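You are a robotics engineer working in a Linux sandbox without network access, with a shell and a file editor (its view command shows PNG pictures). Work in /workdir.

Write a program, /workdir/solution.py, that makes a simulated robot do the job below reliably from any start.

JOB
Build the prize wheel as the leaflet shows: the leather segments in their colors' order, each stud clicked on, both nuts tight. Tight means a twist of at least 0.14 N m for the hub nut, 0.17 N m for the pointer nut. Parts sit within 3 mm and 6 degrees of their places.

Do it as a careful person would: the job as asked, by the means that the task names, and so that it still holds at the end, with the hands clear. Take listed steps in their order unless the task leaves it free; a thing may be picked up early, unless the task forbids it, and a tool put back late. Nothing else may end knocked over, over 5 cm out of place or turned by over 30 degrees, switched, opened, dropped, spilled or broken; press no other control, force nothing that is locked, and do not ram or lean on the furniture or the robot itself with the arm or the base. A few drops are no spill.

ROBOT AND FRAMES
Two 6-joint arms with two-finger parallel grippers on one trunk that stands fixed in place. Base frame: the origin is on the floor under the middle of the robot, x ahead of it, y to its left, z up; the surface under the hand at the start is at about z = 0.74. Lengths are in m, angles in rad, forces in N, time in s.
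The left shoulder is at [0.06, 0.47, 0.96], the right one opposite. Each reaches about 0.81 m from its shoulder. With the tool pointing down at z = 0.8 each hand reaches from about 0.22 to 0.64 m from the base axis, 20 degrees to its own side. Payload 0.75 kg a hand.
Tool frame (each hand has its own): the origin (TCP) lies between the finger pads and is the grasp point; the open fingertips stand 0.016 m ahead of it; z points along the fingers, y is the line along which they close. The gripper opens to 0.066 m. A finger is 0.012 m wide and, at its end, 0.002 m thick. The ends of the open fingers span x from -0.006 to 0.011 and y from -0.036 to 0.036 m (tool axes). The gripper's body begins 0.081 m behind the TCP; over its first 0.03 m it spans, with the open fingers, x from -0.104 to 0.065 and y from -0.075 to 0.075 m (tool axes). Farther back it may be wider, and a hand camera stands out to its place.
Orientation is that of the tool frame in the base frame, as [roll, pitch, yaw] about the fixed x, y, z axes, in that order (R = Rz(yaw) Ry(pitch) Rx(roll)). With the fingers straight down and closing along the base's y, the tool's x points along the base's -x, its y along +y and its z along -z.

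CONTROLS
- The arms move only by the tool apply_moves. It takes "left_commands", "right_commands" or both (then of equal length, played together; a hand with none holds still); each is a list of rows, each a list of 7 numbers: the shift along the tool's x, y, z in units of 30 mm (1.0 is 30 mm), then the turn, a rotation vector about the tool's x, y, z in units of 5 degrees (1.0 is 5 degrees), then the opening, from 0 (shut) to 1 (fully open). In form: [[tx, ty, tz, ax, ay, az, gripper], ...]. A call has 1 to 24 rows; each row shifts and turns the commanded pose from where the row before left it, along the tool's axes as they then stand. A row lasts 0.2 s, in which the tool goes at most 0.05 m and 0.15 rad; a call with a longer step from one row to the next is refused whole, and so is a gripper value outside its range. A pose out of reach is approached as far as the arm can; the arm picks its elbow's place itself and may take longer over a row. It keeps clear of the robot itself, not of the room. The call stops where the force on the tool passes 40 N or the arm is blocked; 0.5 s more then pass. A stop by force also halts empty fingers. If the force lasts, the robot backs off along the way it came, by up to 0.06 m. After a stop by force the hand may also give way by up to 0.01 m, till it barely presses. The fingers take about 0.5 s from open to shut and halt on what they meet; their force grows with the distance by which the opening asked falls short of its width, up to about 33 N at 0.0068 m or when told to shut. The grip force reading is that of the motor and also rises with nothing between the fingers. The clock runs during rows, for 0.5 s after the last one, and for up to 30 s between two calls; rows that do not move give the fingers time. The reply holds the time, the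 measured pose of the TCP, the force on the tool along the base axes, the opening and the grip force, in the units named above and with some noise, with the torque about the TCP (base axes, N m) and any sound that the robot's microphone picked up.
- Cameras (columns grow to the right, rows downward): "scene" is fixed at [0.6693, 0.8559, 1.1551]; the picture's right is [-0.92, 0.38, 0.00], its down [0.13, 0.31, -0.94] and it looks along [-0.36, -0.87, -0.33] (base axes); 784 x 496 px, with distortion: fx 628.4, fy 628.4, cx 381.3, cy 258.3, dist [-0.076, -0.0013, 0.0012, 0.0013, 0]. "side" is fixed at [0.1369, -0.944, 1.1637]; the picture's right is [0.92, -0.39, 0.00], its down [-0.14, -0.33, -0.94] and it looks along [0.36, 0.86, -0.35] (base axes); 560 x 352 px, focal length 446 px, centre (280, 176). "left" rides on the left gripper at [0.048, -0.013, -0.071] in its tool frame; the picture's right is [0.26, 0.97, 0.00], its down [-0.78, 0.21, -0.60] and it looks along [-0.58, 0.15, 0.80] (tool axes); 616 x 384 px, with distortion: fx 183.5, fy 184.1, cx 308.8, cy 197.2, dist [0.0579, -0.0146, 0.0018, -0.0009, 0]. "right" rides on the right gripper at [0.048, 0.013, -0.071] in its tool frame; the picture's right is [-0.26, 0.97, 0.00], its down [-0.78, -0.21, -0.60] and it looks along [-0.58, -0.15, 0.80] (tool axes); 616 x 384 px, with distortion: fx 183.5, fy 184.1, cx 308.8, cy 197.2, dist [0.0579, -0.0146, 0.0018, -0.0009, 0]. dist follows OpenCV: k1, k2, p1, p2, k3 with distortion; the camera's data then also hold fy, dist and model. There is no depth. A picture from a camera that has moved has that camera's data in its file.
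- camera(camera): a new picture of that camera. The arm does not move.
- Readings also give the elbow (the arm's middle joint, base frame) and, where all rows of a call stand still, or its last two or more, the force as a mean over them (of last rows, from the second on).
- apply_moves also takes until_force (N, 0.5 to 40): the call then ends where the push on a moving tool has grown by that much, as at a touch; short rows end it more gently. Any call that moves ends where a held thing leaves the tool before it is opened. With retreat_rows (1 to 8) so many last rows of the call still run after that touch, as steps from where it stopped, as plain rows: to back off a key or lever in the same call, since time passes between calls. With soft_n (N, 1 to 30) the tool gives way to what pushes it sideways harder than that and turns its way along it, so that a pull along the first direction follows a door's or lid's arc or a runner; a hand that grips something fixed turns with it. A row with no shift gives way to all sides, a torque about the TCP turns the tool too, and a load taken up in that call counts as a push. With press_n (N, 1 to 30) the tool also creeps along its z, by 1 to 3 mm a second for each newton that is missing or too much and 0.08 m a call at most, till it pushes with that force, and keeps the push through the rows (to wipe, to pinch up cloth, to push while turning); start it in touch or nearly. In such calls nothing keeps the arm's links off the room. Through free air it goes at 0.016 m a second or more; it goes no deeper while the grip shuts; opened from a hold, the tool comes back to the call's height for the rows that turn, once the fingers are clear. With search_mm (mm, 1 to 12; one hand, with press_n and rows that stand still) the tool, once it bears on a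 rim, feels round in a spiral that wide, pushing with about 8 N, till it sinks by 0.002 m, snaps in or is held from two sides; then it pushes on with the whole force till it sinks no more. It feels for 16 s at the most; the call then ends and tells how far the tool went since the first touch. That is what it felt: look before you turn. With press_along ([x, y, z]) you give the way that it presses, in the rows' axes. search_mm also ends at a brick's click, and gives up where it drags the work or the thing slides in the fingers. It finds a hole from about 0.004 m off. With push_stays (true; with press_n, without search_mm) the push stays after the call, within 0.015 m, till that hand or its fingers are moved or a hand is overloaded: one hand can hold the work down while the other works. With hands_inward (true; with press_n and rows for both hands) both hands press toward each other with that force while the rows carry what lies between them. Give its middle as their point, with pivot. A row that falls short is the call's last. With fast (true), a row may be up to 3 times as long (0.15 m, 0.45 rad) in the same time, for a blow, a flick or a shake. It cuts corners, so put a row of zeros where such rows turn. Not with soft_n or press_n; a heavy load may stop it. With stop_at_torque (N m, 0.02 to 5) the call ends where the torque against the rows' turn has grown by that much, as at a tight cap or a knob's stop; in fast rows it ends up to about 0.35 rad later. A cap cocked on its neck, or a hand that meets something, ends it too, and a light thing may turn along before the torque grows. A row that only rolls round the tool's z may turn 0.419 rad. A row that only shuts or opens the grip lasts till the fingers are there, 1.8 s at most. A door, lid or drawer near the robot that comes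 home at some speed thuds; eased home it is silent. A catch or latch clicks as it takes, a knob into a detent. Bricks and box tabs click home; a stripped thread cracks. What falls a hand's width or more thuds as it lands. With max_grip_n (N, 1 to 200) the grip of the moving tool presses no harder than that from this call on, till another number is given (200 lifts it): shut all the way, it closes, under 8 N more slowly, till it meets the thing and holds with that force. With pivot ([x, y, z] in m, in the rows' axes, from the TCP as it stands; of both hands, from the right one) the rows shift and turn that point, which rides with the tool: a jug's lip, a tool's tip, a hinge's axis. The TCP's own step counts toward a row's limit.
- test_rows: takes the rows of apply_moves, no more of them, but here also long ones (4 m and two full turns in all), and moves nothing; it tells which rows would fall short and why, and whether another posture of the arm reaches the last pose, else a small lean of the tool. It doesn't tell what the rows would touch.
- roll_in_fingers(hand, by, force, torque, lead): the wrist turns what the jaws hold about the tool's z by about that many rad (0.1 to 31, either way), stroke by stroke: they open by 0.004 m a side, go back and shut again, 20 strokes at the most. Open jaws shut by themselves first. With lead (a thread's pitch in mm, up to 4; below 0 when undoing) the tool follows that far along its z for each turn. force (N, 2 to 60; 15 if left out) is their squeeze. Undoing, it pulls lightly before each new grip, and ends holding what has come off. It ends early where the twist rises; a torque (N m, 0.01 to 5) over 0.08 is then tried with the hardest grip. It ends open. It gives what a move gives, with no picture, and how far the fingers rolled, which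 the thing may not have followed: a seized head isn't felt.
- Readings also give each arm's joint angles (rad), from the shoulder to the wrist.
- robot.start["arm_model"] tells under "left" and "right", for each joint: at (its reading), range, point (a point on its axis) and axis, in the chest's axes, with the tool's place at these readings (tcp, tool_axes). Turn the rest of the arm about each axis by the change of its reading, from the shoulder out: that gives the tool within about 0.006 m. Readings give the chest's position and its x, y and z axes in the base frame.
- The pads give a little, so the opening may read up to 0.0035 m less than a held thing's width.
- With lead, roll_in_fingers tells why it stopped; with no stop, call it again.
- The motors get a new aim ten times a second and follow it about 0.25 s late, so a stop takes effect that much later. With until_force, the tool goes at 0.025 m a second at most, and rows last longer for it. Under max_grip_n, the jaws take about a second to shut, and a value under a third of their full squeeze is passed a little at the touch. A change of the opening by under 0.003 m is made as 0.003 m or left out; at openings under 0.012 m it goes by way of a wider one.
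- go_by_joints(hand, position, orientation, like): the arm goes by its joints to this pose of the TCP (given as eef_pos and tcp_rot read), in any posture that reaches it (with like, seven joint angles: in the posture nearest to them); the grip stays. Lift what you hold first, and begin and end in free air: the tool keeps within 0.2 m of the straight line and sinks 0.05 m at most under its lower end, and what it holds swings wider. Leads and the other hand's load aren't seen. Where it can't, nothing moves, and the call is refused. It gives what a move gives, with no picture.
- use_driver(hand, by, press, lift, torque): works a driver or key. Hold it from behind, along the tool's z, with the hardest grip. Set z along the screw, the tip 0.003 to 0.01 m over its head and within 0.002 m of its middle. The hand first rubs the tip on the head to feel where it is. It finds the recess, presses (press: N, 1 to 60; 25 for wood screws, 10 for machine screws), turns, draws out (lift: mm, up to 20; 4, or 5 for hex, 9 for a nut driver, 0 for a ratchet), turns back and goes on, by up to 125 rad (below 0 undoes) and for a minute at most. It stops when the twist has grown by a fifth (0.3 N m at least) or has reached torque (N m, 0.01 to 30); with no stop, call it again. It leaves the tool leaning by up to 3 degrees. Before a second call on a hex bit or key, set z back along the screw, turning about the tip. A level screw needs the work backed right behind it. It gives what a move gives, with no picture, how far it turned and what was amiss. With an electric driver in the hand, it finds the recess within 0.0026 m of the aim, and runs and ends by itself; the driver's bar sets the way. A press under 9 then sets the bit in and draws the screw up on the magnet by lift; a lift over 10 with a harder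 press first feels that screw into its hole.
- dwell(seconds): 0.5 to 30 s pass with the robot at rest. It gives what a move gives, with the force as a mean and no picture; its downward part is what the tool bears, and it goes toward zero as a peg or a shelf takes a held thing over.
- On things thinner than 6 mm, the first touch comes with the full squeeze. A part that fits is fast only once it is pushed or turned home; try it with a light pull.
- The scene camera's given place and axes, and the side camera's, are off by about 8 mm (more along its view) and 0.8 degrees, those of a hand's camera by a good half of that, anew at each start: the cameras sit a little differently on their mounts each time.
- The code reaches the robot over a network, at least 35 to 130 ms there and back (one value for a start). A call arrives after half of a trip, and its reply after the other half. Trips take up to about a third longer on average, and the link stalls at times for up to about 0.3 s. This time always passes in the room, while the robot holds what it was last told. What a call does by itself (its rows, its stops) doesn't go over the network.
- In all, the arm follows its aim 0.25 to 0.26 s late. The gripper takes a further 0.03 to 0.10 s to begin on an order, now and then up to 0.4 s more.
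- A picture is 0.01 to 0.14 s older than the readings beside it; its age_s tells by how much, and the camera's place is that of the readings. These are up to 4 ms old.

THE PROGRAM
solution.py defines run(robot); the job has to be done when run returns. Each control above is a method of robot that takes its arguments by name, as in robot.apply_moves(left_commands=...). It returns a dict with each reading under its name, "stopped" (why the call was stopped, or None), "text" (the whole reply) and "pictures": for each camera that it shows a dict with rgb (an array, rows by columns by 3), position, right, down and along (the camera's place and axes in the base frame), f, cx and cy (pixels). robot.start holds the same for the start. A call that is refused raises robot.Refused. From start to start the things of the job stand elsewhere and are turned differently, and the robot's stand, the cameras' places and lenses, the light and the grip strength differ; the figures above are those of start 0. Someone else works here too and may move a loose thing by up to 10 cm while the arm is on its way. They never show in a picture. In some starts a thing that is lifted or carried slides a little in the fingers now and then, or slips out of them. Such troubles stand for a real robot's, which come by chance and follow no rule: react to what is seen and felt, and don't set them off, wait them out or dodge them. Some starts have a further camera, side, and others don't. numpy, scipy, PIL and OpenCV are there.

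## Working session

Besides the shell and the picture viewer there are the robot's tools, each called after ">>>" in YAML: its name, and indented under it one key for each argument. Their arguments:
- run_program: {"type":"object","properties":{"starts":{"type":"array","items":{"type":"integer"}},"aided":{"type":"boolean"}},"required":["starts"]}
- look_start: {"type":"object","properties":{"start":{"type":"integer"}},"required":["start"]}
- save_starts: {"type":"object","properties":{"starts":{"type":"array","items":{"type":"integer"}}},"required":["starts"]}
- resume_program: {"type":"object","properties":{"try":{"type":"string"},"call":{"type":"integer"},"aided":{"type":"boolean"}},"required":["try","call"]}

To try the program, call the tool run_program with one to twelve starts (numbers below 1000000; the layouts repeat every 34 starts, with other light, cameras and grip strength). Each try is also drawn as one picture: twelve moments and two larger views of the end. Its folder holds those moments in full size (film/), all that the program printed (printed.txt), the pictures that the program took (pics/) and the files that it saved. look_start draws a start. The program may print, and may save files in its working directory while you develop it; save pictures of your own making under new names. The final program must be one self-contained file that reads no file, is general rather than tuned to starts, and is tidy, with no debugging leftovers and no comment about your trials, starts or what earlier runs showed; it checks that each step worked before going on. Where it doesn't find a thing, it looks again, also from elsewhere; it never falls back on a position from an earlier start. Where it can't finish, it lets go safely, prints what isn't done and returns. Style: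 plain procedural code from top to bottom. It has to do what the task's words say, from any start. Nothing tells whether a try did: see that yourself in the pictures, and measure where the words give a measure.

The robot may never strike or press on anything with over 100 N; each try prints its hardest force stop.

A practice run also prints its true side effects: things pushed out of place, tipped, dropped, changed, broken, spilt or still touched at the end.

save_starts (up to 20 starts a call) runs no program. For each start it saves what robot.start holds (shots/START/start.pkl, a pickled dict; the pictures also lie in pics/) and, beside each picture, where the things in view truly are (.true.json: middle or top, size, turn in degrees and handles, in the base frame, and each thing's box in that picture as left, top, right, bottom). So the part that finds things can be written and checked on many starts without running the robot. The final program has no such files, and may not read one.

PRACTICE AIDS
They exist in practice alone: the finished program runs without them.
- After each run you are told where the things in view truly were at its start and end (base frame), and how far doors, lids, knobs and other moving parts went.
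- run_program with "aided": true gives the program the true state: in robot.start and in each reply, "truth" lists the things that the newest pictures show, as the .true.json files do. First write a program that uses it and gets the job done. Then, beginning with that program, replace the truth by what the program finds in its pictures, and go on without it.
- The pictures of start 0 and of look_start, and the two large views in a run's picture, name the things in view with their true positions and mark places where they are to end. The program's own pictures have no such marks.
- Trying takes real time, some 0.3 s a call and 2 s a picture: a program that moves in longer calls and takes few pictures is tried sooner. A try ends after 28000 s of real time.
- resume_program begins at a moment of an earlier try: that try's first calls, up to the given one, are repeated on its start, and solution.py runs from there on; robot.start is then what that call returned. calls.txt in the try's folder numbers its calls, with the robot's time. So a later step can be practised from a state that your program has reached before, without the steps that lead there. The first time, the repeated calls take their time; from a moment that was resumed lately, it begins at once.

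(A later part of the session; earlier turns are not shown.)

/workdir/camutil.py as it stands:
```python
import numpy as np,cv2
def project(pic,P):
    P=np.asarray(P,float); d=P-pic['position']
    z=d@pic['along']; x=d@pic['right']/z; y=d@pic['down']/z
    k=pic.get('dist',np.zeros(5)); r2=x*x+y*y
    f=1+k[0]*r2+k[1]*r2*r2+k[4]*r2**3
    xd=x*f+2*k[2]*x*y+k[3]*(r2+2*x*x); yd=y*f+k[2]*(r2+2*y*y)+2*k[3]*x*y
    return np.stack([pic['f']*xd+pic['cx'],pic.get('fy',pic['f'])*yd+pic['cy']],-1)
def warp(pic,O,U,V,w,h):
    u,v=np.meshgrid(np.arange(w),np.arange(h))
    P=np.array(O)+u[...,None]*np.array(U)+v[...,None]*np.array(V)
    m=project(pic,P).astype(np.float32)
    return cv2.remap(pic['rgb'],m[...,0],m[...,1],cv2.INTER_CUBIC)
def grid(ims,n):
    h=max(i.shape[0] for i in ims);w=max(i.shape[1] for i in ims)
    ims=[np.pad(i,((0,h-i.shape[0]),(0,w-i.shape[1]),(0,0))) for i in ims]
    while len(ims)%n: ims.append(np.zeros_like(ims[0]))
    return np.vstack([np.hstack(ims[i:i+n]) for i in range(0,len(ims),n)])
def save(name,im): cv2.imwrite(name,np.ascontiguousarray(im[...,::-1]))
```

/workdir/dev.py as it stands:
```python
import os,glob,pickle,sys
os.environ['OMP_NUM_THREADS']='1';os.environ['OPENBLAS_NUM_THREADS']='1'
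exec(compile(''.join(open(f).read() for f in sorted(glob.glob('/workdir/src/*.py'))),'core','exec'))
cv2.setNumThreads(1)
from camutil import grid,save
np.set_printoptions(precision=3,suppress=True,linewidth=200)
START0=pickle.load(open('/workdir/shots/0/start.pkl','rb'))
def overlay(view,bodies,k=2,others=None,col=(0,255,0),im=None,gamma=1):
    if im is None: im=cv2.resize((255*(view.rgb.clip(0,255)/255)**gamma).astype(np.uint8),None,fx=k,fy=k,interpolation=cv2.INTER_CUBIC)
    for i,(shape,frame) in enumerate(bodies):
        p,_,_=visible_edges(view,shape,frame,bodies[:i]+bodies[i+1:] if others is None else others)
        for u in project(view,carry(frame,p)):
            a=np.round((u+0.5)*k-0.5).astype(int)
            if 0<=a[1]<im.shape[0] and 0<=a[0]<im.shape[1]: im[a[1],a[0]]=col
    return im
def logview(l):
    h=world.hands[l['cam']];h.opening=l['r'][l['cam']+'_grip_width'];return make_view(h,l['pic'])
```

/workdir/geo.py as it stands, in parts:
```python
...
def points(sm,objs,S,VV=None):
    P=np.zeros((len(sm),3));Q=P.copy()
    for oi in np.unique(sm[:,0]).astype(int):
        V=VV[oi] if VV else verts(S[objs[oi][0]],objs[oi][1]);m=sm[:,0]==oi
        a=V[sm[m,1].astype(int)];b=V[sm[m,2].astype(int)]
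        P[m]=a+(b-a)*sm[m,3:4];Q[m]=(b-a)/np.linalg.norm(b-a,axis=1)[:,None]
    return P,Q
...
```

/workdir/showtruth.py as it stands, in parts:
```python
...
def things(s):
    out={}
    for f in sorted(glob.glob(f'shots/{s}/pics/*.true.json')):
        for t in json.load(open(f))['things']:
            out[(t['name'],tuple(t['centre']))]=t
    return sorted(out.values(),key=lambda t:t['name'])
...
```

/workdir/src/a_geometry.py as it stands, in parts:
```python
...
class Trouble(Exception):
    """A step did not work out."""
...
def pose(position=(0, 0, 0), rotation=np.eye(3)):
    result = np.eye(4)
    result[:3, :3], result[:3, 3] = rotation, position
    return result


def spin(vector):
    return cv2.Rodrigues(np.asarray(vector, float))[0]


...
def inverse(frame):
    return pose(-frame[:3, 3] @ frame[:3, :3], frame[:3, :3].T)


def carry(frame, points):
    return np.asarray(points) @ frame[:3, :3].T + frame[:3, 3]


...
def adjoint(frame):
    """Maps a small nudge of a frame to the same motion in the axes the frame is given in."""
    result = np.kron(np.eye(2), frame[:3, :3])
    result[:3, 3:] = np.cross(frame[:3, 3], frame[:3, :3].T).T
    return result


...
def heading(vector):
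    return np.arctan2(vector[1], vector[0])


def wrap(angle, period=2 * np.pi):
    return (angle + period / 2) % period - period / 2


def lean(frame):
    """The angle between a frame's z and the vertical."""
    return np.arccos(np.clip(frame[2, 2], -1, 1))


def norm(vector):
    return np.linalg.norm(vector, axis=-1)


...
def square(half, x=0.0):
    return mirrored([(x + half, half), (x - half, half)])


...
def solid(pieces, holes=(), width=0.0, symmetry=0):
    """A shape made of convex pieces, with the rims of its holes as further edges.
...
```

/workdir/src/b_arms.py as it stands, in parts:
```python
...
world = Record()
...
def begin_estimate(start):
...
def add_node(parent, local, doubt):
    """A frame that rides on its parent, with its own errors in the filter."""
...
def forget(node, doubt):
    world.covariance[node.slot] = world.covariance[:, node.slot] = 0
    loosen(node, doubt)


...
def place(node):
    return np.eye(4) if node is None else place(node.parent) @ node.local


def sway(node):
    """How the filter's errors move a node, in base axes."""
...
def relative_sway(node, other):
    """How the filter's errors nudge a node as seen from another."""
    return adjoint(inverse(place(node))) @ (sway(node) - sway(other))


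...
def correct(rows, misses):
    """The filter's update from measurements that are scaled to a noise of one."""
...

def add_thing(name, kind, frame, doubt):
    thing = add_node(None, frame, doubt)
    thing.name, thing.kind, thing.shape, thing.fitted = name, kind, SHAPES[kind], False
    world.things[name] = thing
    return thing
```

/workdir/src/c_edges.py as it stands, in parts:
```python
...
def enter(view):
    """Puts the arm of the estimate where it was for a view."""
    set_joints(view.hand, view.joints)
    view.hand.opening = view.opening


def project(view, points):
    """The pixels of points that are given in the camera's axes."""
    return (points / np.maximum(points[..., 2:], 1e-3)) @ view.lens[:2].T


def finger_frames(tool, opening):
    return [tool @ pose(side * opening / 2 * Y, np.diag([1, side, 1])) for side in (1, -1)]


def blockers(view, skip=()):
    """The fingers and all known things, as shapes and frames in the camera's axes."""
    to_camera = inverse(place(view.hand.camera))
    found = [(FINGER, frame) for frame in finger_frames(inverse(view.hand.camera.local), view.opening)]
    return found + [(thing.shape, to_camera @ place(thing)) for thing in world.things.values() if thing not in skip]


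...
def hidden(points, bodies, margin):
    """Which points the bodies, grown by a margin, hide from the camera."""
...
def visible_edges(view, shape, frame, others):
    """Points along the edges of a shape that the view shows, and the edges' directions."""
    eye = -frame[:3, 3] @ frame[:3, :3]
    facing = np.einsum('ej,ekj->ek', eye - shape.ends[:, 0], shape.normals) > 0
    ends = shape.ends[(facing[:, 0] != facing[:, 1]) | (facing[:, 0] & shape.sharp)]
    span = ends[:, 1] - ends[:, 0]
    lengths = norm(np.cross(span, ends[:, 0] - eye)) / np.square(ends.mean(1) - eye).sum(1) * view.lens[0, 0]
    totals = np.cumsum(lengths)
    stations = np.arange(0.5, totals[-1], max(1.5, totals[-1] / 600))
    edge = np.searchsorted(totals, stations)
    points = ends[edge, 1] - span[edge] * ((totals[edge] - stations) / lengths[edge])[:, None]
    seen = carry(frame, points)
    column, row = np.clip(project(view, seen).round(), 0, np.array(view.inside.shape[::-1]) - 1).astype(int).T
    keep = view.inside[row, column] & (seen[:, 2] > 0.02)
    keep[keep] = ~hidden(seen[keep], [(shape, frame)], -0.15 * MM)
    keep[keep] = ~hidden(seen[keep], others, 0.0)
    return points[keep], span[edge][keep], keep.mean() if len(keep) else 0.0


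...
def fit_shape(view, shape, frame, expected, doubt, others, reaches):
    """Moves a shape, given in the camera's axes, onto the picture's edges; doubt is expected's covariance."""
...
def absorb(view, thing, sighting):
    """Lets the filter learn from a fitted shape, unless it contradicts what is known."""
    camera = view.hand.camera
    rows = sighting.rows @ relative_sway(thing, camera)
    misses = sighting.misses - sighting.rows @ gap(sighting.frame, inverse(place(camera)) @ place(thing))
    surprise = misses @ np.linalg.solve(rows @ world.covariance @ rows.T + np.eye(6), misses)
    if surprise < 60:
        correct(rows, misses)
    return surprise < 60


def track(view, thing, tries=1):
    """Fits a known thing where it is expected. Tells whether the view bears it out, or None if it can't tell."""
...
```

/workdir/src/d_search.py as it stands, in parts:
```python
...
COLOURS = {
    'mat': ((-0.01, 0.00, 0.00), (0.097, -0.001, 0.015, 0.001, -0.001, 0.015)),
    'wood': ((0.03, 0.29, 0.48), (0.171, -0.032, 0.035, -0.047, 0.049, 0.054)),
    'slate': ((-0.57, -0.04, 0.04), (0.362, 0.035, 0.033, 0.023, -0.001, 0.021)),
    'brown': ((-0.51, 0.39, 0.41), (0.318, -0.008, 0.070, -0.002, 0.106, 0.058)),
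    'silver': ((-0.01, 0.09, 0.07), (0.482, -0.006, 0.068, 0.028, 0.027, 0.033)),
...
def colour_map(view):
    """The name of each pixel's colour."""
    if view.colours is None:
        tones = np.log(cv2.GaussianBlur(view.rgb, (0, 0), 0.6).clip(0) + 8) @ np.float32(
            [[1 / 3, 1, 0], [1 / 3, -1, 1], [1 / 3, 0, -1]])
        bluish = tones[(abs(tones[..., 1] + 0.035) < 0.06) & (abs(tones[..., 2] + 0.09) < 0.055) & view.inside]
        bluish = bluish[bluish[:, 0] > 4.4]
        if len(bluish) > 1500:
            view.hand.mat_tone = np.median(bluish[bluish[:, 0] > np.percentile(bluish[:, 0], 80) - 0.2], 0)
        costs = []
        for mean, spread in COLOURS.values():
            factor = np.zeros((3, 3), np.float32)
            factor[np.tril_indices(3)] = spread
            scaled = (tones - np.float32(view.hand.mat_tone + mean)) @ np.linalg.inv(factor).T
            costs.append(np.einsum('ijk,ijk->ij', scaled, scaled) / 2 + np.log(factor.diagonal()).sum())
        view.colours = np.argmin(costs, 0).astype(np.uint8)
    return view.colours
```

View /workdir/v/a.png

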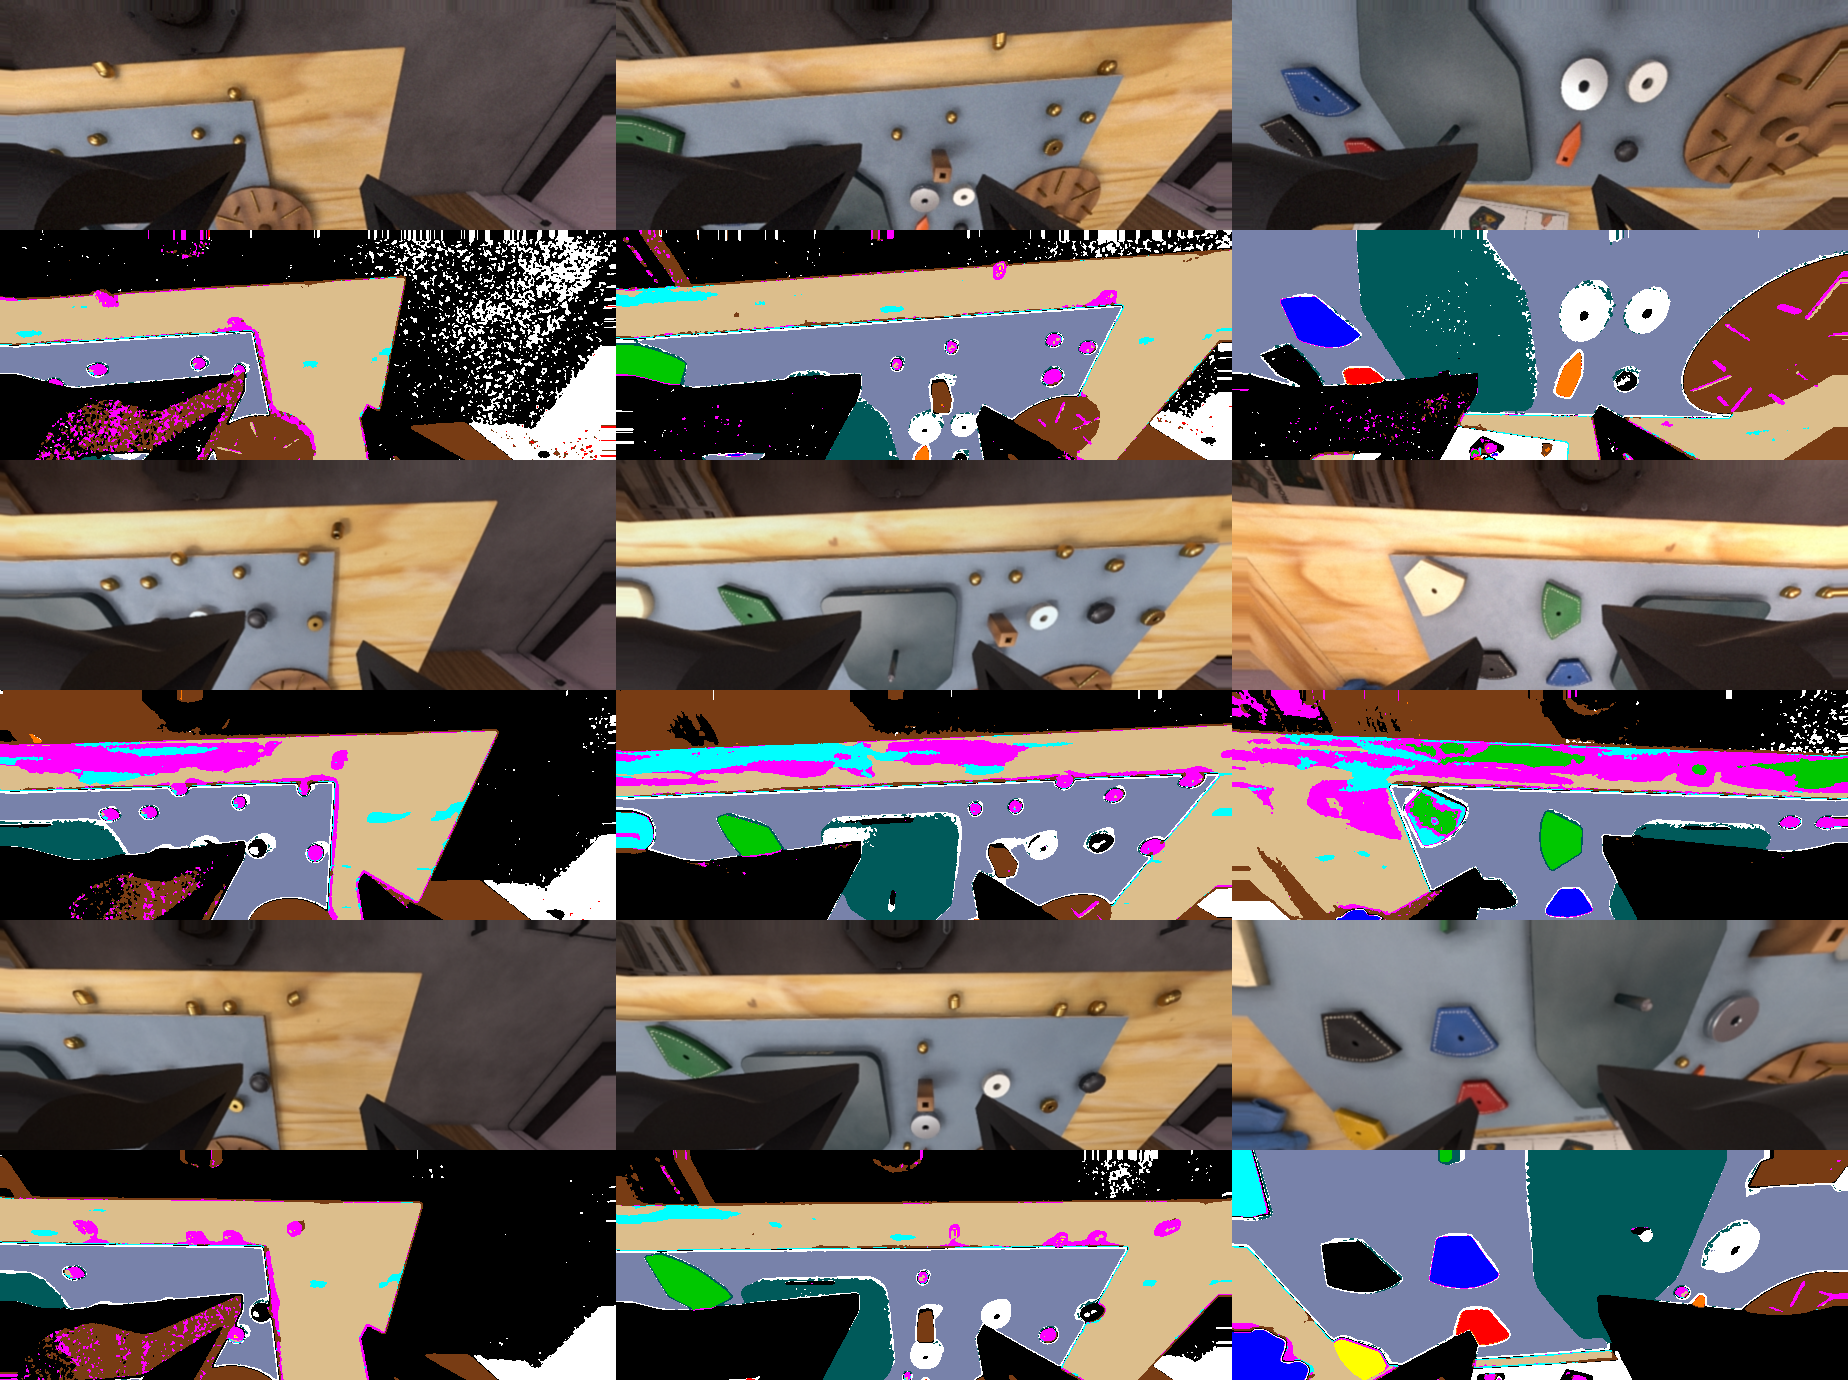

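```bash
cd /workdir && python3 - <<'E'
s=open('src/d_search.py').read()
s=s.replace('''        costs = []
''','''        tones -= np.float32(view.hand.mat_tone)
        glaring = view.rgb[..., 0] > 245
        tones[glaring, 0] = 0.2
        tones[glaring, 1] = np.maximum(tones[glaring, 1], 0.6 * tones[glaring, 2])
        costs = []
''').replace("(tones - np.float32(view.hand.mat_tone + mean))","(tones - np.float32(mean))")
s+='''

def paint(view, shape, frame, canvas, corner=(0, 0)):
    """Fills a shape's silhouette into a part of the picture."""
    for hull in shape.hulls:
        seen = carry(frame, hull.points)
        if seen[:, 2].max() > 0.01:
            pixels = (project(view, seen) - corner).clip(-8000, 8000)
            cv2.fillConvexPoly(canvas, cv2.convexHull((pixels * 4).astype(np.int32)), 1, cv2.LINE_8, 2)
    return canvas


def spot(view, pixels, height):
    """Where the rays of pixels meet a level plane, and how deep in the picture that is."""
    camera = place(view.hand.camera)
    rays = (pixels - view.lens[:2, 2]) / view.lens.diagonal()[:2] @ camera[:3, :2].T + camera[:3, 2]
    depth = (height - camera[2, 3]) / np.minimum(rays[..., 2], -1e-3)
    return camera[:3, 3] + depth[..., None] * rays, depth


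def pixel_grid(view):
    return np.dstack(np.indices(view.inside.shape, np.float32)[::-1])


def disk(size):
    return cv2.getStructuringElement(cv2.MORPH_ELLIPSE, (size, size))


def on_mat(points, margin=0.0):
    """Whether points lie over the mat, at least a margin inside its edge."""
    return (abs(carry(inverse(place(world.things['mat'])), points)[..., :2]) < MAT_SIZE / 2 - margin).all(-1)


def floor_height(point):
    return MAT if 'mat' not in world.things or on_mat(point) else TABLE


def in_work_area(points):
    """Leaves out the floor beyond the table and the leaflet."""
    inside = (points[..., 0] > 0.17) & (points[..., 0] < 0.82) & (abs(points[..., 1]) < 0.78)
    if 'mat' in world.things:
        offset = points - place(world.things['mat'])[:3, 3]
        inside &= (offset[..., 0] < MAT_SIZE[0] / 2 + 0.015) | (abs(offset[..., 1]) > 0.25)
    return inside


def stances(kind, tumbled):
    """The ways in which a part may rest, as rotations."""
    symmetry = SHAPES[kind].symmetry
    yaws = np.arange(0, 360 / symmetry, 15) * DEG if symmetry else [0]
    found = [spin(yaw * Z) for yaw in yaws]
    if tumbled:
        found += [spin(yaw * Z) @ spin(90 * DEG * Y) for yaw in np.arange(0, 360, 22.5) * DEG] + [spin(np.pi * X)]
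    return found


def rested(shape, rotation, point):
    """The pose of a shape that lies with its middle over a point."""
    position = point - rotation @ shape.middle
    position[2] = floor_height(point) - (shape.points @ rotation[2]).min()
    return pose(position, rotation)


def resting_doubt(shape, frame):
    """The covariance of a part's pose that its resting on the mat or the table leaves."""
    outline = carry(frame, shape.points)
    if 'mat' not in world.things:
        height, tilt = 5 * MM, 0.03
    elif on_mat(carry(frame, shape.middle), 6 * MM) or not on_mat(outline, -4 * MM).any():
        height, tilt = 0.3 * MM, 0.003
    else:
        height, tilt = 6 * MM, 0.15
    axes = adjoint(inverse(frame) @ pose(carry(frame, shape.middle)))
    return axes @ np.diag(np.square([0.03, 0.03, height, tilt, tilt, 0.4])) @ axes.T


def cover_blob(view, shape, rotation, point, blob, free, corner):
    """Slides a shape's silhouette onto a patch of colour. Gives how well they agree, and the pose."""
    to_camera = inverse(place(view.hand.camera))
    for _ in range(4):
        frame = rested(shape, rotation, point)
        full = paint(view, shape, to_camera @ frame, np.zeros_like(blob), corner)
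        size = 2 * int(2 + 0.15 * np.sqrt(np.count_nonzero(full))) + 1
        near = cv2.dilate(full, np.ones((size, size))) & blob
        own, other = cv2.moments(full & free), cv2.moments(near)
        if min(own['m00'], other['m00']) < 12:
            return 0.0, frame
        centres = np.array([[m['m10'] / m['m00'], m['m01'] / m['m00']] for m in (own, other)]) + corner
        point = point + np.diff(spot(view, centres, carry(frame, shape.middle)[2])[0], axis=0)[0]
    shared = np.count_nonzero(full & near)
    return shared / (own['m00'] + other['m00'] - shared), frame


def search(view, kind, colour, skip=(), tumbled=False, around=None):
    """The sightings of a kind of part that the view holds, apart from things that are known."""
    shape, camera = SHAPES[kind], place(view.hand.camera)
    others = blockers(view, list(skip) + [world.things.get('mat')])
    taken = (~view.inside).astype(np.uint8)
    for body in others:
        paint(view, *body, taken)
    free = 1 - cv2.dilate(taken, disk(3))
    ground, depth = spot(view, pixel_grid(view), MAT + shape.height / 2)
    blob = (colour_map(view) == list(COLOURS).index(colour)).astype(np.uint8)
    blob = cv2.morphologyEx(cv2.morphologyEx(blob, cv2.MORPH_OPEN, np.ones((2, 2))), cv2.MORPH_CLOSE, disk(5)) & free
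    scale = view.lens[0, 0] / depth
    thickness = cv2.distanceTransform(blob, cv2.DIST_L2, 5) / scale
    cores = (thickness > 0.28 * np.ptp(shape.points, axis=0)[:2].min()) & in_work_area(ground)
    cores &= norm(ground - camera[:3, 3]) < 1.7 * (camera[2, 3] - MAT)
    if around is not None:
        cores &= norm(ground[..., :2] - around[0][:2]) < around[1]
    count, labels, stats, _ = cv2.connectedComponentsWithStats(cores.astype(np.uint8))
    found = []
    for label in range(1, count):
        left, top, wide, high, _ = stats[label]
        rows, columns = np.nonzero(labels[top:top + high, left:left + wide] == label)
        deepest = thickness[top + rows, left + columns].argmax()
        row, column = top + rows[deepest], left + columns[deepest]
        if thickness[row, column] > 1.5 * shape.radius:
            continue
        span = int(3 * shape.radius * scale[row, column])
        corner = np.maximum([column - span, row - span], 0)
        window = np.s_[corner[1]:row + span, corner[0]:column + span]
        covers = [cover_blob(view, shape, rotation, ground[row, column], blob[window], free[window], corner)
                  for rotation in stances(kind, tumbled)]
        for overlap, frame in sorted(covers, key=lambda cover: -cover[0])[:4]:
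            if overlap > 0.5:
                start, resting = inverse(camera) @ frame, resting_doubt(shape, frame)
                rows = adjoint(inverse(frame)) @ sway(view.hand.camera)
                reaches = [r for r in (12, 9, 6, 4) if r < 0.3 * shape.radius * scale[row, column]] + [3, 2, 2, 1.5]
                fit = fit_shape(view, shape, start, start, resting + rows @ world.covariance @ rows.T, others, reaches)
                if fit and fit.shown > 0.4:
                    fit.view, fit.overlap, fit.rest, fit.label = view, overlap, frame, label
                    fit.point = carry(camera @ fit.frame, shape.middle)
                    fit.merit = fit.score + 0.5 * overlap + 0.2 * fit.shown
                    found.append(fit)
    return sorted(found, key=lambda fit: -fit.merit)
'''
open('src/d_search.py','w').write(s)
E
cat > t2.py <<'E'
from dev import *
import time
PARTS={'plinth':('plinth','slate'),'disc':('disc','brown'),'bush':('bush','silver'),'cover':('cover','silver'),'post':('post','brown'),'arrow':('arrow','orange'),'hub nut':('hub nut','black'),'pointer nut':('pointer nut','brass'),'stud':('stud','brass')}
for c in 'red green black yellow blue cream'.split(): PARTS[c]=('segment',c)
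for s in map(int,sys.argv[1:]):
    begin_estimate(START0)
    L=[l for l in pickle.load(open(f'runs/008_start{s}/log.pkl','rb')) if l['kind']=='survey'];T=L[0]['truth'];V=[logview(l) for l in L]
    for n,(k,c) in PARTS.items():
        t0=time.time();F=[]
        for i,v in enumerate(V):
            enter(v);seen=set()
            for f in search(v,k,c):
                if f.label not in seen: f.i=i;F.append(f);seen.add(f.label)
        tr=[np.array(t['centre']) for t in T if n in t['name'].split()]
        F.sort(key=lambda f:-f.merit)
        print(n,'%.1fs'%(time.time()-t0),' | '.join('%d %.2f %.2f %.1f %s'%(f.i,f.score,f.overlap,f.shown,'%dmm'%(1e3*min(norm((f.point-x)[:2]) for x in tr)) if tr else f.point[:2].round(2)) for f in F[:7]))
E
python3 t2.py 55 45
```

```text
plinth 1.4s 2 0.74 0.95 0.7 25mm
disc 0.6s 3 0.91 0.95 0.9 10mm | 0 0.90 0.90 1.0 15mm
bush 0.4s 1 0.92 0.87 1.0 25mm | 1 0.92 0.87 1.0 25mm | 1 0.91 0.87 1.0 25mm | 3 0.93 0.83 1.0 21mm | 3 0.93 0.83 1.0 21mm | 8 0.46 0.62 1.0 137mm | 3 0.42 0.65 1.0 109mm
cover 0.3s 2 0.82 0.87 1.0 26mm | 2 0.82 0.87 1.0 26mm | 3 0.83 0.87 0.8 24mm | 5 0.39 0.69 1.0 331mm | 5 0.35 0.69 1.0 390mm | 3 0.41 0.56 1.0 328mm | 11 0.39 0.56 1.0 446mm
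post 1.1s 3 0.89 0.83 1.0 27mm | 6 0.72 0.57 1.0 789mm | 1 0.85 0.53 0.4 417mm | 1 0.59 0.81 0.7 23mm | 0 0.47 0.58 1.0 552mm | 5 0.40 0.71 0.9 175mm | 1 0.47 0.51 1.0 118mm
arrow 0.6s 4 0.92 0.83 1.0 25mm | 5 0.95 0.92 0.6 26mm | 2 0.90 0.85 1.0 21mm | 4 0.91 0.82 1.0 25mm | 1 0.66 0.71 1.0 11mm
hub nut 0.5s 1 1.00 0.60 0.6 [0.38 0.31] | 2 0.77 0.52 0.6 [0.69 0.12] | 0 0.58 0.81 0.4 [0.29 0.09] | 7 0.61 0.70 0.5 [ 0.26 -0.35] | 1 0.62 0.64 0.6 [ 0.27 -0.18] | 7 0.62 0.65 0.5 [ 0.25 -0.45] | 9 0.61 0.60 0.6 [ 0.65 -0.32]
pointer nut 0.4s 0 0.94 0.93 0.7 [0.42 0.39] | 1 0.77 0.62 0.7 [0.38 0.37] | 5 0.53 0.62 0.7 [0.72 0.13] | 2 0.57 0.52 0.7 [ 0.7  -0.04] | 0 0.57 0.50 0.7 [0.41 0.47] | 8 0.47 0.53 0.7 [ 0.7  -0.03] | 7 0.30 0.57 0.7 [0.31 0.11]
stud 0.6s 0 1.00 0.64 1.0 19mm | 1 0.99 0.64 1.0 26mm | 1 0.99 0.64 1.0 52mm | 1 0.98 0.65 1.0 126mm | 3 0.97 0.76 0.5 133mm | 5 0.83 0.74 1.0 503mm | 0 0.87 0.61 1.0 4mm
red 0.8s 8 0.92 0.94 1.0 14mm | 11 0.89 0.95 1.0 16mm | 7 0.90 0.90 1.0 24mm | 10 0.92 0.84 1.0 33mm | 5 0.86 0.88 0.9 35mm
green 0.6s 7 0.88 0.90 1.0 15mm | 6 0.90 0.92 0.7 32mm | 1 0.77 0.83 0.8 36mm
black 2.4s 11 0.83 0.85 1.0 5mm | 9 0.88 0.81 0.6 24mm | 1 0.75 0.66 0.5 579mm | 1 0.73 0.65 0.5 563mm | 6 0.61 0.69 0.7 425mm | 1 0.56 0.75 0.7 433mm | 6 0.59 0.62 0.7 397mm
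yellow 0.5s 6 0.92 0.75 1.0 24mm | 10 0.94 0.85 0.6 15mm
blue 0.9s 7 0.91 0.95 1.0 15mm | 2 0.89 0.91 1.0 31mm | 8 0.86 0.94 1.0 16mm | 9 0.89 0.90 0.8 29mm | 9 0.52 0.64 1.0 382mm | 8 0.48 0.54 1.0 368mm | 11 0.43 0.67 0.8 392mm
cream 0.9s 7 0.95 0.85 0.8 10mm | 10 0.88 0.88 0.9 23mm | 8 0.73 0.91 1.0 3mm | 11 0.52 0.81 0.5 9mm | 7 0.34 0.53 1.0 253mm | 6 0.29 0.51 1.0 259mm
plinth 1.7s 2 0.94 0.91 0.5 13mm | 8 0.90 0.85 0.6 4mm
disc 0.9s 3 0.84 0.94 0.9 11mm | 0 0.83 0.93 0.9 9mm | 4 0.29 0.60 0.7 416mm
bush 0.5s 1 0.94 0.84 1.0 12mm | 2 0.89 0.89 1.0 16mm | 3 0.87 0.68 1.0 18mm | 3 0.87 0.68 1.0 18mm | 3 0.86 0.69 1.0 18mm | 3 0.86 0.65 1.0 18mm | 8 0.82 0.63 1.0 7mm
cover 0.5s 1 0.91 0.81 1.0 9mm | 2 0.86 0.87 1.0 14mm | 3 0.88 0.79 1.0 23mm | 7 0.49 0.54 1.0 419mm | 8 0.45 0.60 1.0 19mm | 8 0.37 0.69 1.0 10mm | 1 0.44 0.58 0.8 67mm
post 1.1s 3 1.00 0.91 0.5 25mm | 1 0.85 0.77 1.0 12mm | 8 0.79 0.73 0.4 3mm | 0 0.55 0.66 1.0 501mm | 0 0.50 0.71 0.9 559mm | 5 0.42 0.65 1.0 213mm | 5 0.40 0.64 1.0 213mm
arrow 0.8s 4 0.96 0.94 1.0 23mm | 2 0.95 0.95 1.0 13mm | 11 0.93 0.94 1.0 11mm | 1 0.92 0.86 1.0 7mm | 5 0.94 0.92 0.6 15mm | 5 0.68 0.86 0.6 19mm
hub nut 0.6s 1 0.99 0.55 0.6 [0.56 0.16] | 4 0.86 0.62 0.6 [0.58 0.15] | 7 0.62 0.67 0.4 [ 0.25 -0.38] | 6 0.63 0.61 0.5 [ 0.26 -0.6 ] | 8 0.60 0.60 0.6 [ 0.7  -0.08] | 1 0.50 0.73 0.5 [ 0.26 -0.2 ] | 10 0.35 0.75 0.5 [ 0.81 -0.29]
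pointer nut 0.4s 1 0.83 0.61 0.7 [0.38 0.28] | 2 0.68 0.76 0.7 [ 0.75 -0.09] | 8 0.59 0.61 0.8 [ 0.75 -0.09] | 8 0.51 0.68 0.7 [ 0.74 -0.06] | 7 0.54 0.54 0.5 [0.37 0.07]
stud 0.5s 7 1.00 0.74 1.0 150mm | 0 1.00 0.66 1.0 122mm | 7 1.00 0.64 1.0 88mm | 1 0.99 0.62 1.0 23mm | 1 0.99 0.61 1.0 94mm | 0 1.00 0.58 1.0 21mm | 1 0.86 0.78 1.0 35mm
red 0.7s 10 0.94 0.96 1.0 5mm | 8 0.97 0.95 0.9 2mm | 11 0.89 0.96 1.0 6mm | 7 0.90 0.87 1.0 3mm
green 0.5s 7 0.93 0.94 1.0 4mm | 6 0.89 0.94 0.9 7mm
black 1.6s 6 0.94 0.87 0.8 8mm | 11 0.95 0.86 0.6 2mm | 8 0.86 0.79 1.0 1mm | 10 0.78 0.87 0.8 5mm | 7 0.83 0.63 0.5 304mm | 7 0.78 0.60 0.5 304mm | 1 0.62 0.78 0.6 380mm
yellow 0.5s 10 0.75 0.80 1.0 6mm | 9 0.71 0.70 1.0 7mm | 11 0.65 0.75 1.0 3mm
blue 0.8s 9 0.90 0.94 1.0 6mm | 7 0.91 0.89 1.0 2mm | 2 0.91 0.82 1.0 18mm | 8 0.83 0.94 1.0 3mm | 6 0.49 0.58 1.0 371mm | 9 0.27 0.63 1.0 410mm
cream 0.4s 6 0.89 0.91 0.9 4mm | 7 0.88 0.88 1.0 5mm
```

```bash
cd /workdir && python3 - <<'E'
s=open('src/b_arms.py').read()
i=s.index('def add_thing')
s=s[:i]+'''def put_thing(name, kind, frame, covariance):
    """Enters a thing into the estimate, or starts anew with it."""
    thing = world.things.setdefault(name, world.things.get(name) or add_node(None, frame, np.zeros(6)))
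    thing.name, thing.kind, thing.shape, thing.parent, thing.local = name, kind, SHAPES[kind], None, frame
    forget(thing, np.zeros(6))
    world.covariance[thing.slot, thing.slot] = covariance
    return thing
'''
open('src/b_arms.py','w').write(s)
s=open('src/c_edges.py').read()
s=s.replace('''    camera = view.hand.camera
    rows = sighting.rows @ relative_sway(thing, camera)
    misses = sighting.misses - sighting.rows @ gap(sighting.frame, inverse(place(camera)) @ place(thing))
''','''    camera = view.hand.camera
    expected = inverse(place(camera)) @ place(thing)
    period = 2 * np.pi / thing.shape.symmetry if thing.shape.symmetry else 1e-3
    turn = pose(rotation=spin(round(heading((inverse(sighting.frame) @ expected)[:, 0]) / period) * period * Z))
    rows = sighting.rows @ adjoint(turn) @ relative_sway(thing, camera)
    misses = sighting.misses - sighting.rows @ adjoint(turn) @ gap(sighting.frame @ turn, expected)
''')
s=s.replace("    keep[keep] = ~hidden(seen[keep], [(shape, frame)], -0.15 * MM)\n    keep[keep] = ~hidden(seen[keep], others, 0.0)\n    return points[keep], span[edge][keep], keep.mean() if len(keep) else 0.0",
"    own = ~hidden(seen, [(shape, frame)], -0.15 * MM)\n    keep &= own\n    keep[keep] = ~hidden(seen[keep], others, 0.0)\n    return points[keep], span[edge][keep], keep.sum() / max(own.sum(), 1)")
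s=s.replace('''    keep = view.inside[row, column] & (seen[:, 2] > 0.02)''','''    keep = view.inside[row, column] & (seen[:, 2] > 0.02)''')
s=s.replace('''    lengths = norm(np.cross(span, ends[:, 0] - eye)) / np.square(ends.mean(1) - eye).sum(1) * view.lens[0, 0]''','''    lengths = norm(np.cross(span, ends[:, 0] - eye)) / norm(ends - eye).prod(1) * view.lens[0, 0]''')
open('src/c_edges.py','w').write(s)
E
cat > src/e_survey.py <<'E'


SEGMENTS = ('blue', 'cream', 'red', 'green', 'black', 'yellow')
STUDS = tuple(f'stud {number}' for number in range(1, 7))
PARTS = {'plinth': ('plinth', 'slate'), 'disc': ('disc', 'brown'), **{name: ('segment', name) for name in SEGMENTS},
         'cover': ('cover', 'silver'), 'bush': ('bush', 'silver'), 'arrow': ('arrow', 'orange'),
         'post': ('post', 'brown'), 'hub nut': ('hub nut', 'black'), 'pointer nut': ('pointer nut', 'brass'),
         **{name: ('stud', 'brass') for name in STUDS}}


def find_camera_mount(views):
    """Learns how a camera sits on its gripper from the fingers in its pictures."""
    view = Record(**vars(views[0]))
    view.rgb = np.percentile([other.rgb for other in views], 75, axis=0).astype(np.float32)
    camera, sides = view.hand.camera, finger_frames(np.eye(4), view.opening)
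    blades = solid([carry(side, BLADE * MM) / MM for side in sides])
    blades.sharp[:] = False
    for reaches in ((24, 18, 12, 9, 6, 4), (4, 3, 2, 1.5)):
        tool = inverse(camera.local)
        rows = relative_sway(view.hand.wobble, camera)
        roots = [(solid([KNUCKLE * [1.1, 1, 1], FINGER_ROOT]), tool @ side) for side in sides]
        if reaches[0] > 4:
            fit = Record(frame=tool)
        fit = fit_shape(view, blades, fit.frame, tool, rows @ world.covariance @ rows.T, roots, reaches)
    if fit.score > 0.6:
        correct(0.5 * fit.rows @ rows, 0.5 * (fit.misses - fit.rows @ gap(fit.frame, tool)))
    return fit.score


def find_mat(views):
    cell, seen = 4 * MM, np.zeros((250, 400), np.uint8)
    for view in views:
        enter(view)
        ground = spot(view, pixel_grid(view), MAT)[0]
        blue = cv2.erode(((colour_map(view) == 0) & view.inside).astype(np.uint8), disk(3)) > 0
        near = norm(ground - place(view.hand.camera)[:3, 3]) < 0.45
        cells = ((ground[blue & near & in_work_area(ground), :2] + [0, 0.8]) / cell).astype(int)
        seen[cells[:, 0], cells[:, 1]] = 1
    seen = cv2.morphologyEx(cv2.morphologyEx(seen, cv2.MORPH_CLOSE, disk(3)), cv2.MORPH_OPEN, disk(5))
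    if not seen.any():
        raise Trouble('the mat is not to be seen')
    corners = (cv2.boxPoints(cv2.minAreaRect(cv2.findNonZero(seen)))[:, ::-1] + 0.5) * cell - [0, 0.8]
    short = min(corners[1] - corners[0], corners[2] - corners[1], key=norm)
    mat = put_thing('mat', 'mat', pose([*corners.mean(0), TABLE], spin(wrap(heading(short), np.pi) * Z)),
                    np.diag(np.square([5 * MM, 5 * MM, 0.1 * MM, 1e-4, 1e-4, 0.01])))
    for view in views:
        enter(view)
        track(view, mat)


def find_part(name, views, tumbled=False, around=None, skip=()):
    """Searches views for a part and enters it where it shows best. Tells whether it was found."""
    kind, colour = PARTS[name]
    skip = [world.things.get(name), *skip]
    found = []
    for view in views:
        enter(view)
        best_of_patch = {fit.label: fit for fit in reversed(search(view, kind, colour, skip, tumbled, around))}
        found += [fit for fit in best_of_patch.values() if fit.score > 0.6]
    groups = [sorted((fit for fit in found if norm(fit.point - first.point) < doubt_of_place(first)),
                     key=lambda fit: -fit.merit) for first in found]
    group = max(groups, key=lambda fits: fits[0].merit + 0.1 * (fits[1].merit if fits[1:] else 0), default=None)
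    if group is None or group[0].merit < 1.2:
        return False
    thing = put_thing(name, kind, group[0].rest, resting_doubt(SHAPES[kind], group[0].rest))
    for fit in group:
        if fit.merit > 1.2:
            enter(fit.view)
            absorb(fit.view, thing, fit)
    return True


def doubt_of_place(fit):
    return 0.012 if 'mat' in world.things else 0.05


def study(views):
    """Works out the arms' errors, the mat and all parts from a round of pictures."""
    for hand in world.hands.values():
        find_camera_mount([view for view in views if view.hand is hand])
    for name, (kind, _) in PARTS.items():
        if kind not in ('stud', 'hub nut', 'pointer nut'):
            find_part(name, views)
    find_mat(views)
    for name, (kind, _) in PARTS.items():
        find_part(name, views, tumbled=kind == 'stud')
E
cat >> dev.py <<'E'
def truth_err(T,quiet=False):
    out=[]
    for t in T:
        w=t['name'].split();n=w[0] if 'segment' in w else w[-1]
        c=[x for k,x in world.things.items() if k.split()[0]==n]
        if not c: out.append(n+':MISSING');continue
        th=min(c,key=lambda x:norm(carry(place(x),x.shape.middle)-t['centre']));F=place(th);e=(carry(F,th.shape.middle)-t['centre'])*1e3
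        out.append('%s(%.0f %.0f %.0f%s)'%(n,*e,' t%.0f/%d'%(lean(F)/DEG,t['tilt']) if t['tilt'] or lean(F)>2*DEG else ''))
    return ' '.join(out)
def scene(view,k=1,**kw):
    enter(view);b=blockers(view);return overlay(view,b,k,**kw)
E
cat > t3.py <<'E'
from dev import *
import time
def go(s):
    begin_estimate(START0);t0=time.time()
    L=[l for l in pickle.load(open(f'runs/008_start{s}/log.pkl','rb')) if l['kind']=='survey'];V=[logview(l) for l in L]
    study(V)
    print(s,'%.0fs'%(time.time()-t0),len(world.things),[((h.camera.local-h.mount)[:3,3]*1e3).round(1).tolist() for h in world.hands.values()],place(world.things['mat'])[:2,3],truth_err(L[0]['truth']))
    return [scene(V[i],2)[:420,150:1090] for i in (0,1)]
from multiprocessing import Pool
ims=Pool(2).map(go,list(map(int,sys.argv[1:])))
save('v/a.png',grid(sum(ims[:3],[]),2))
E
python3 t3.py 45 55 64 35 51 52 54 57
```

```text
multiprocessing.pool.RemoteTraceback: 
"""
Traceback (most recent call last):
  File "/workdir/t3.py", line 6, in go
    study(V)
    ~~~~~^^^
  File "core", line 756, in study
  File "core", line 720, in find_mat
  File "core", line 480, in track
  File "core", line 377, in blockers
ValueError: The truth value of an array with more than one element is ambiguous. Use a.any() or a.all()
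"""

The above exception was the direct cause of the following exception:

Traceback (most recent call last):
  File "/workdir/t3.py", line 10, in <module>
    ims=Pool(2).map(go,list(map(int,sys.argv[1:])))
ValueError: The truth value of an array with more than one element is ambiguous. Use a.any() or a.all()
```

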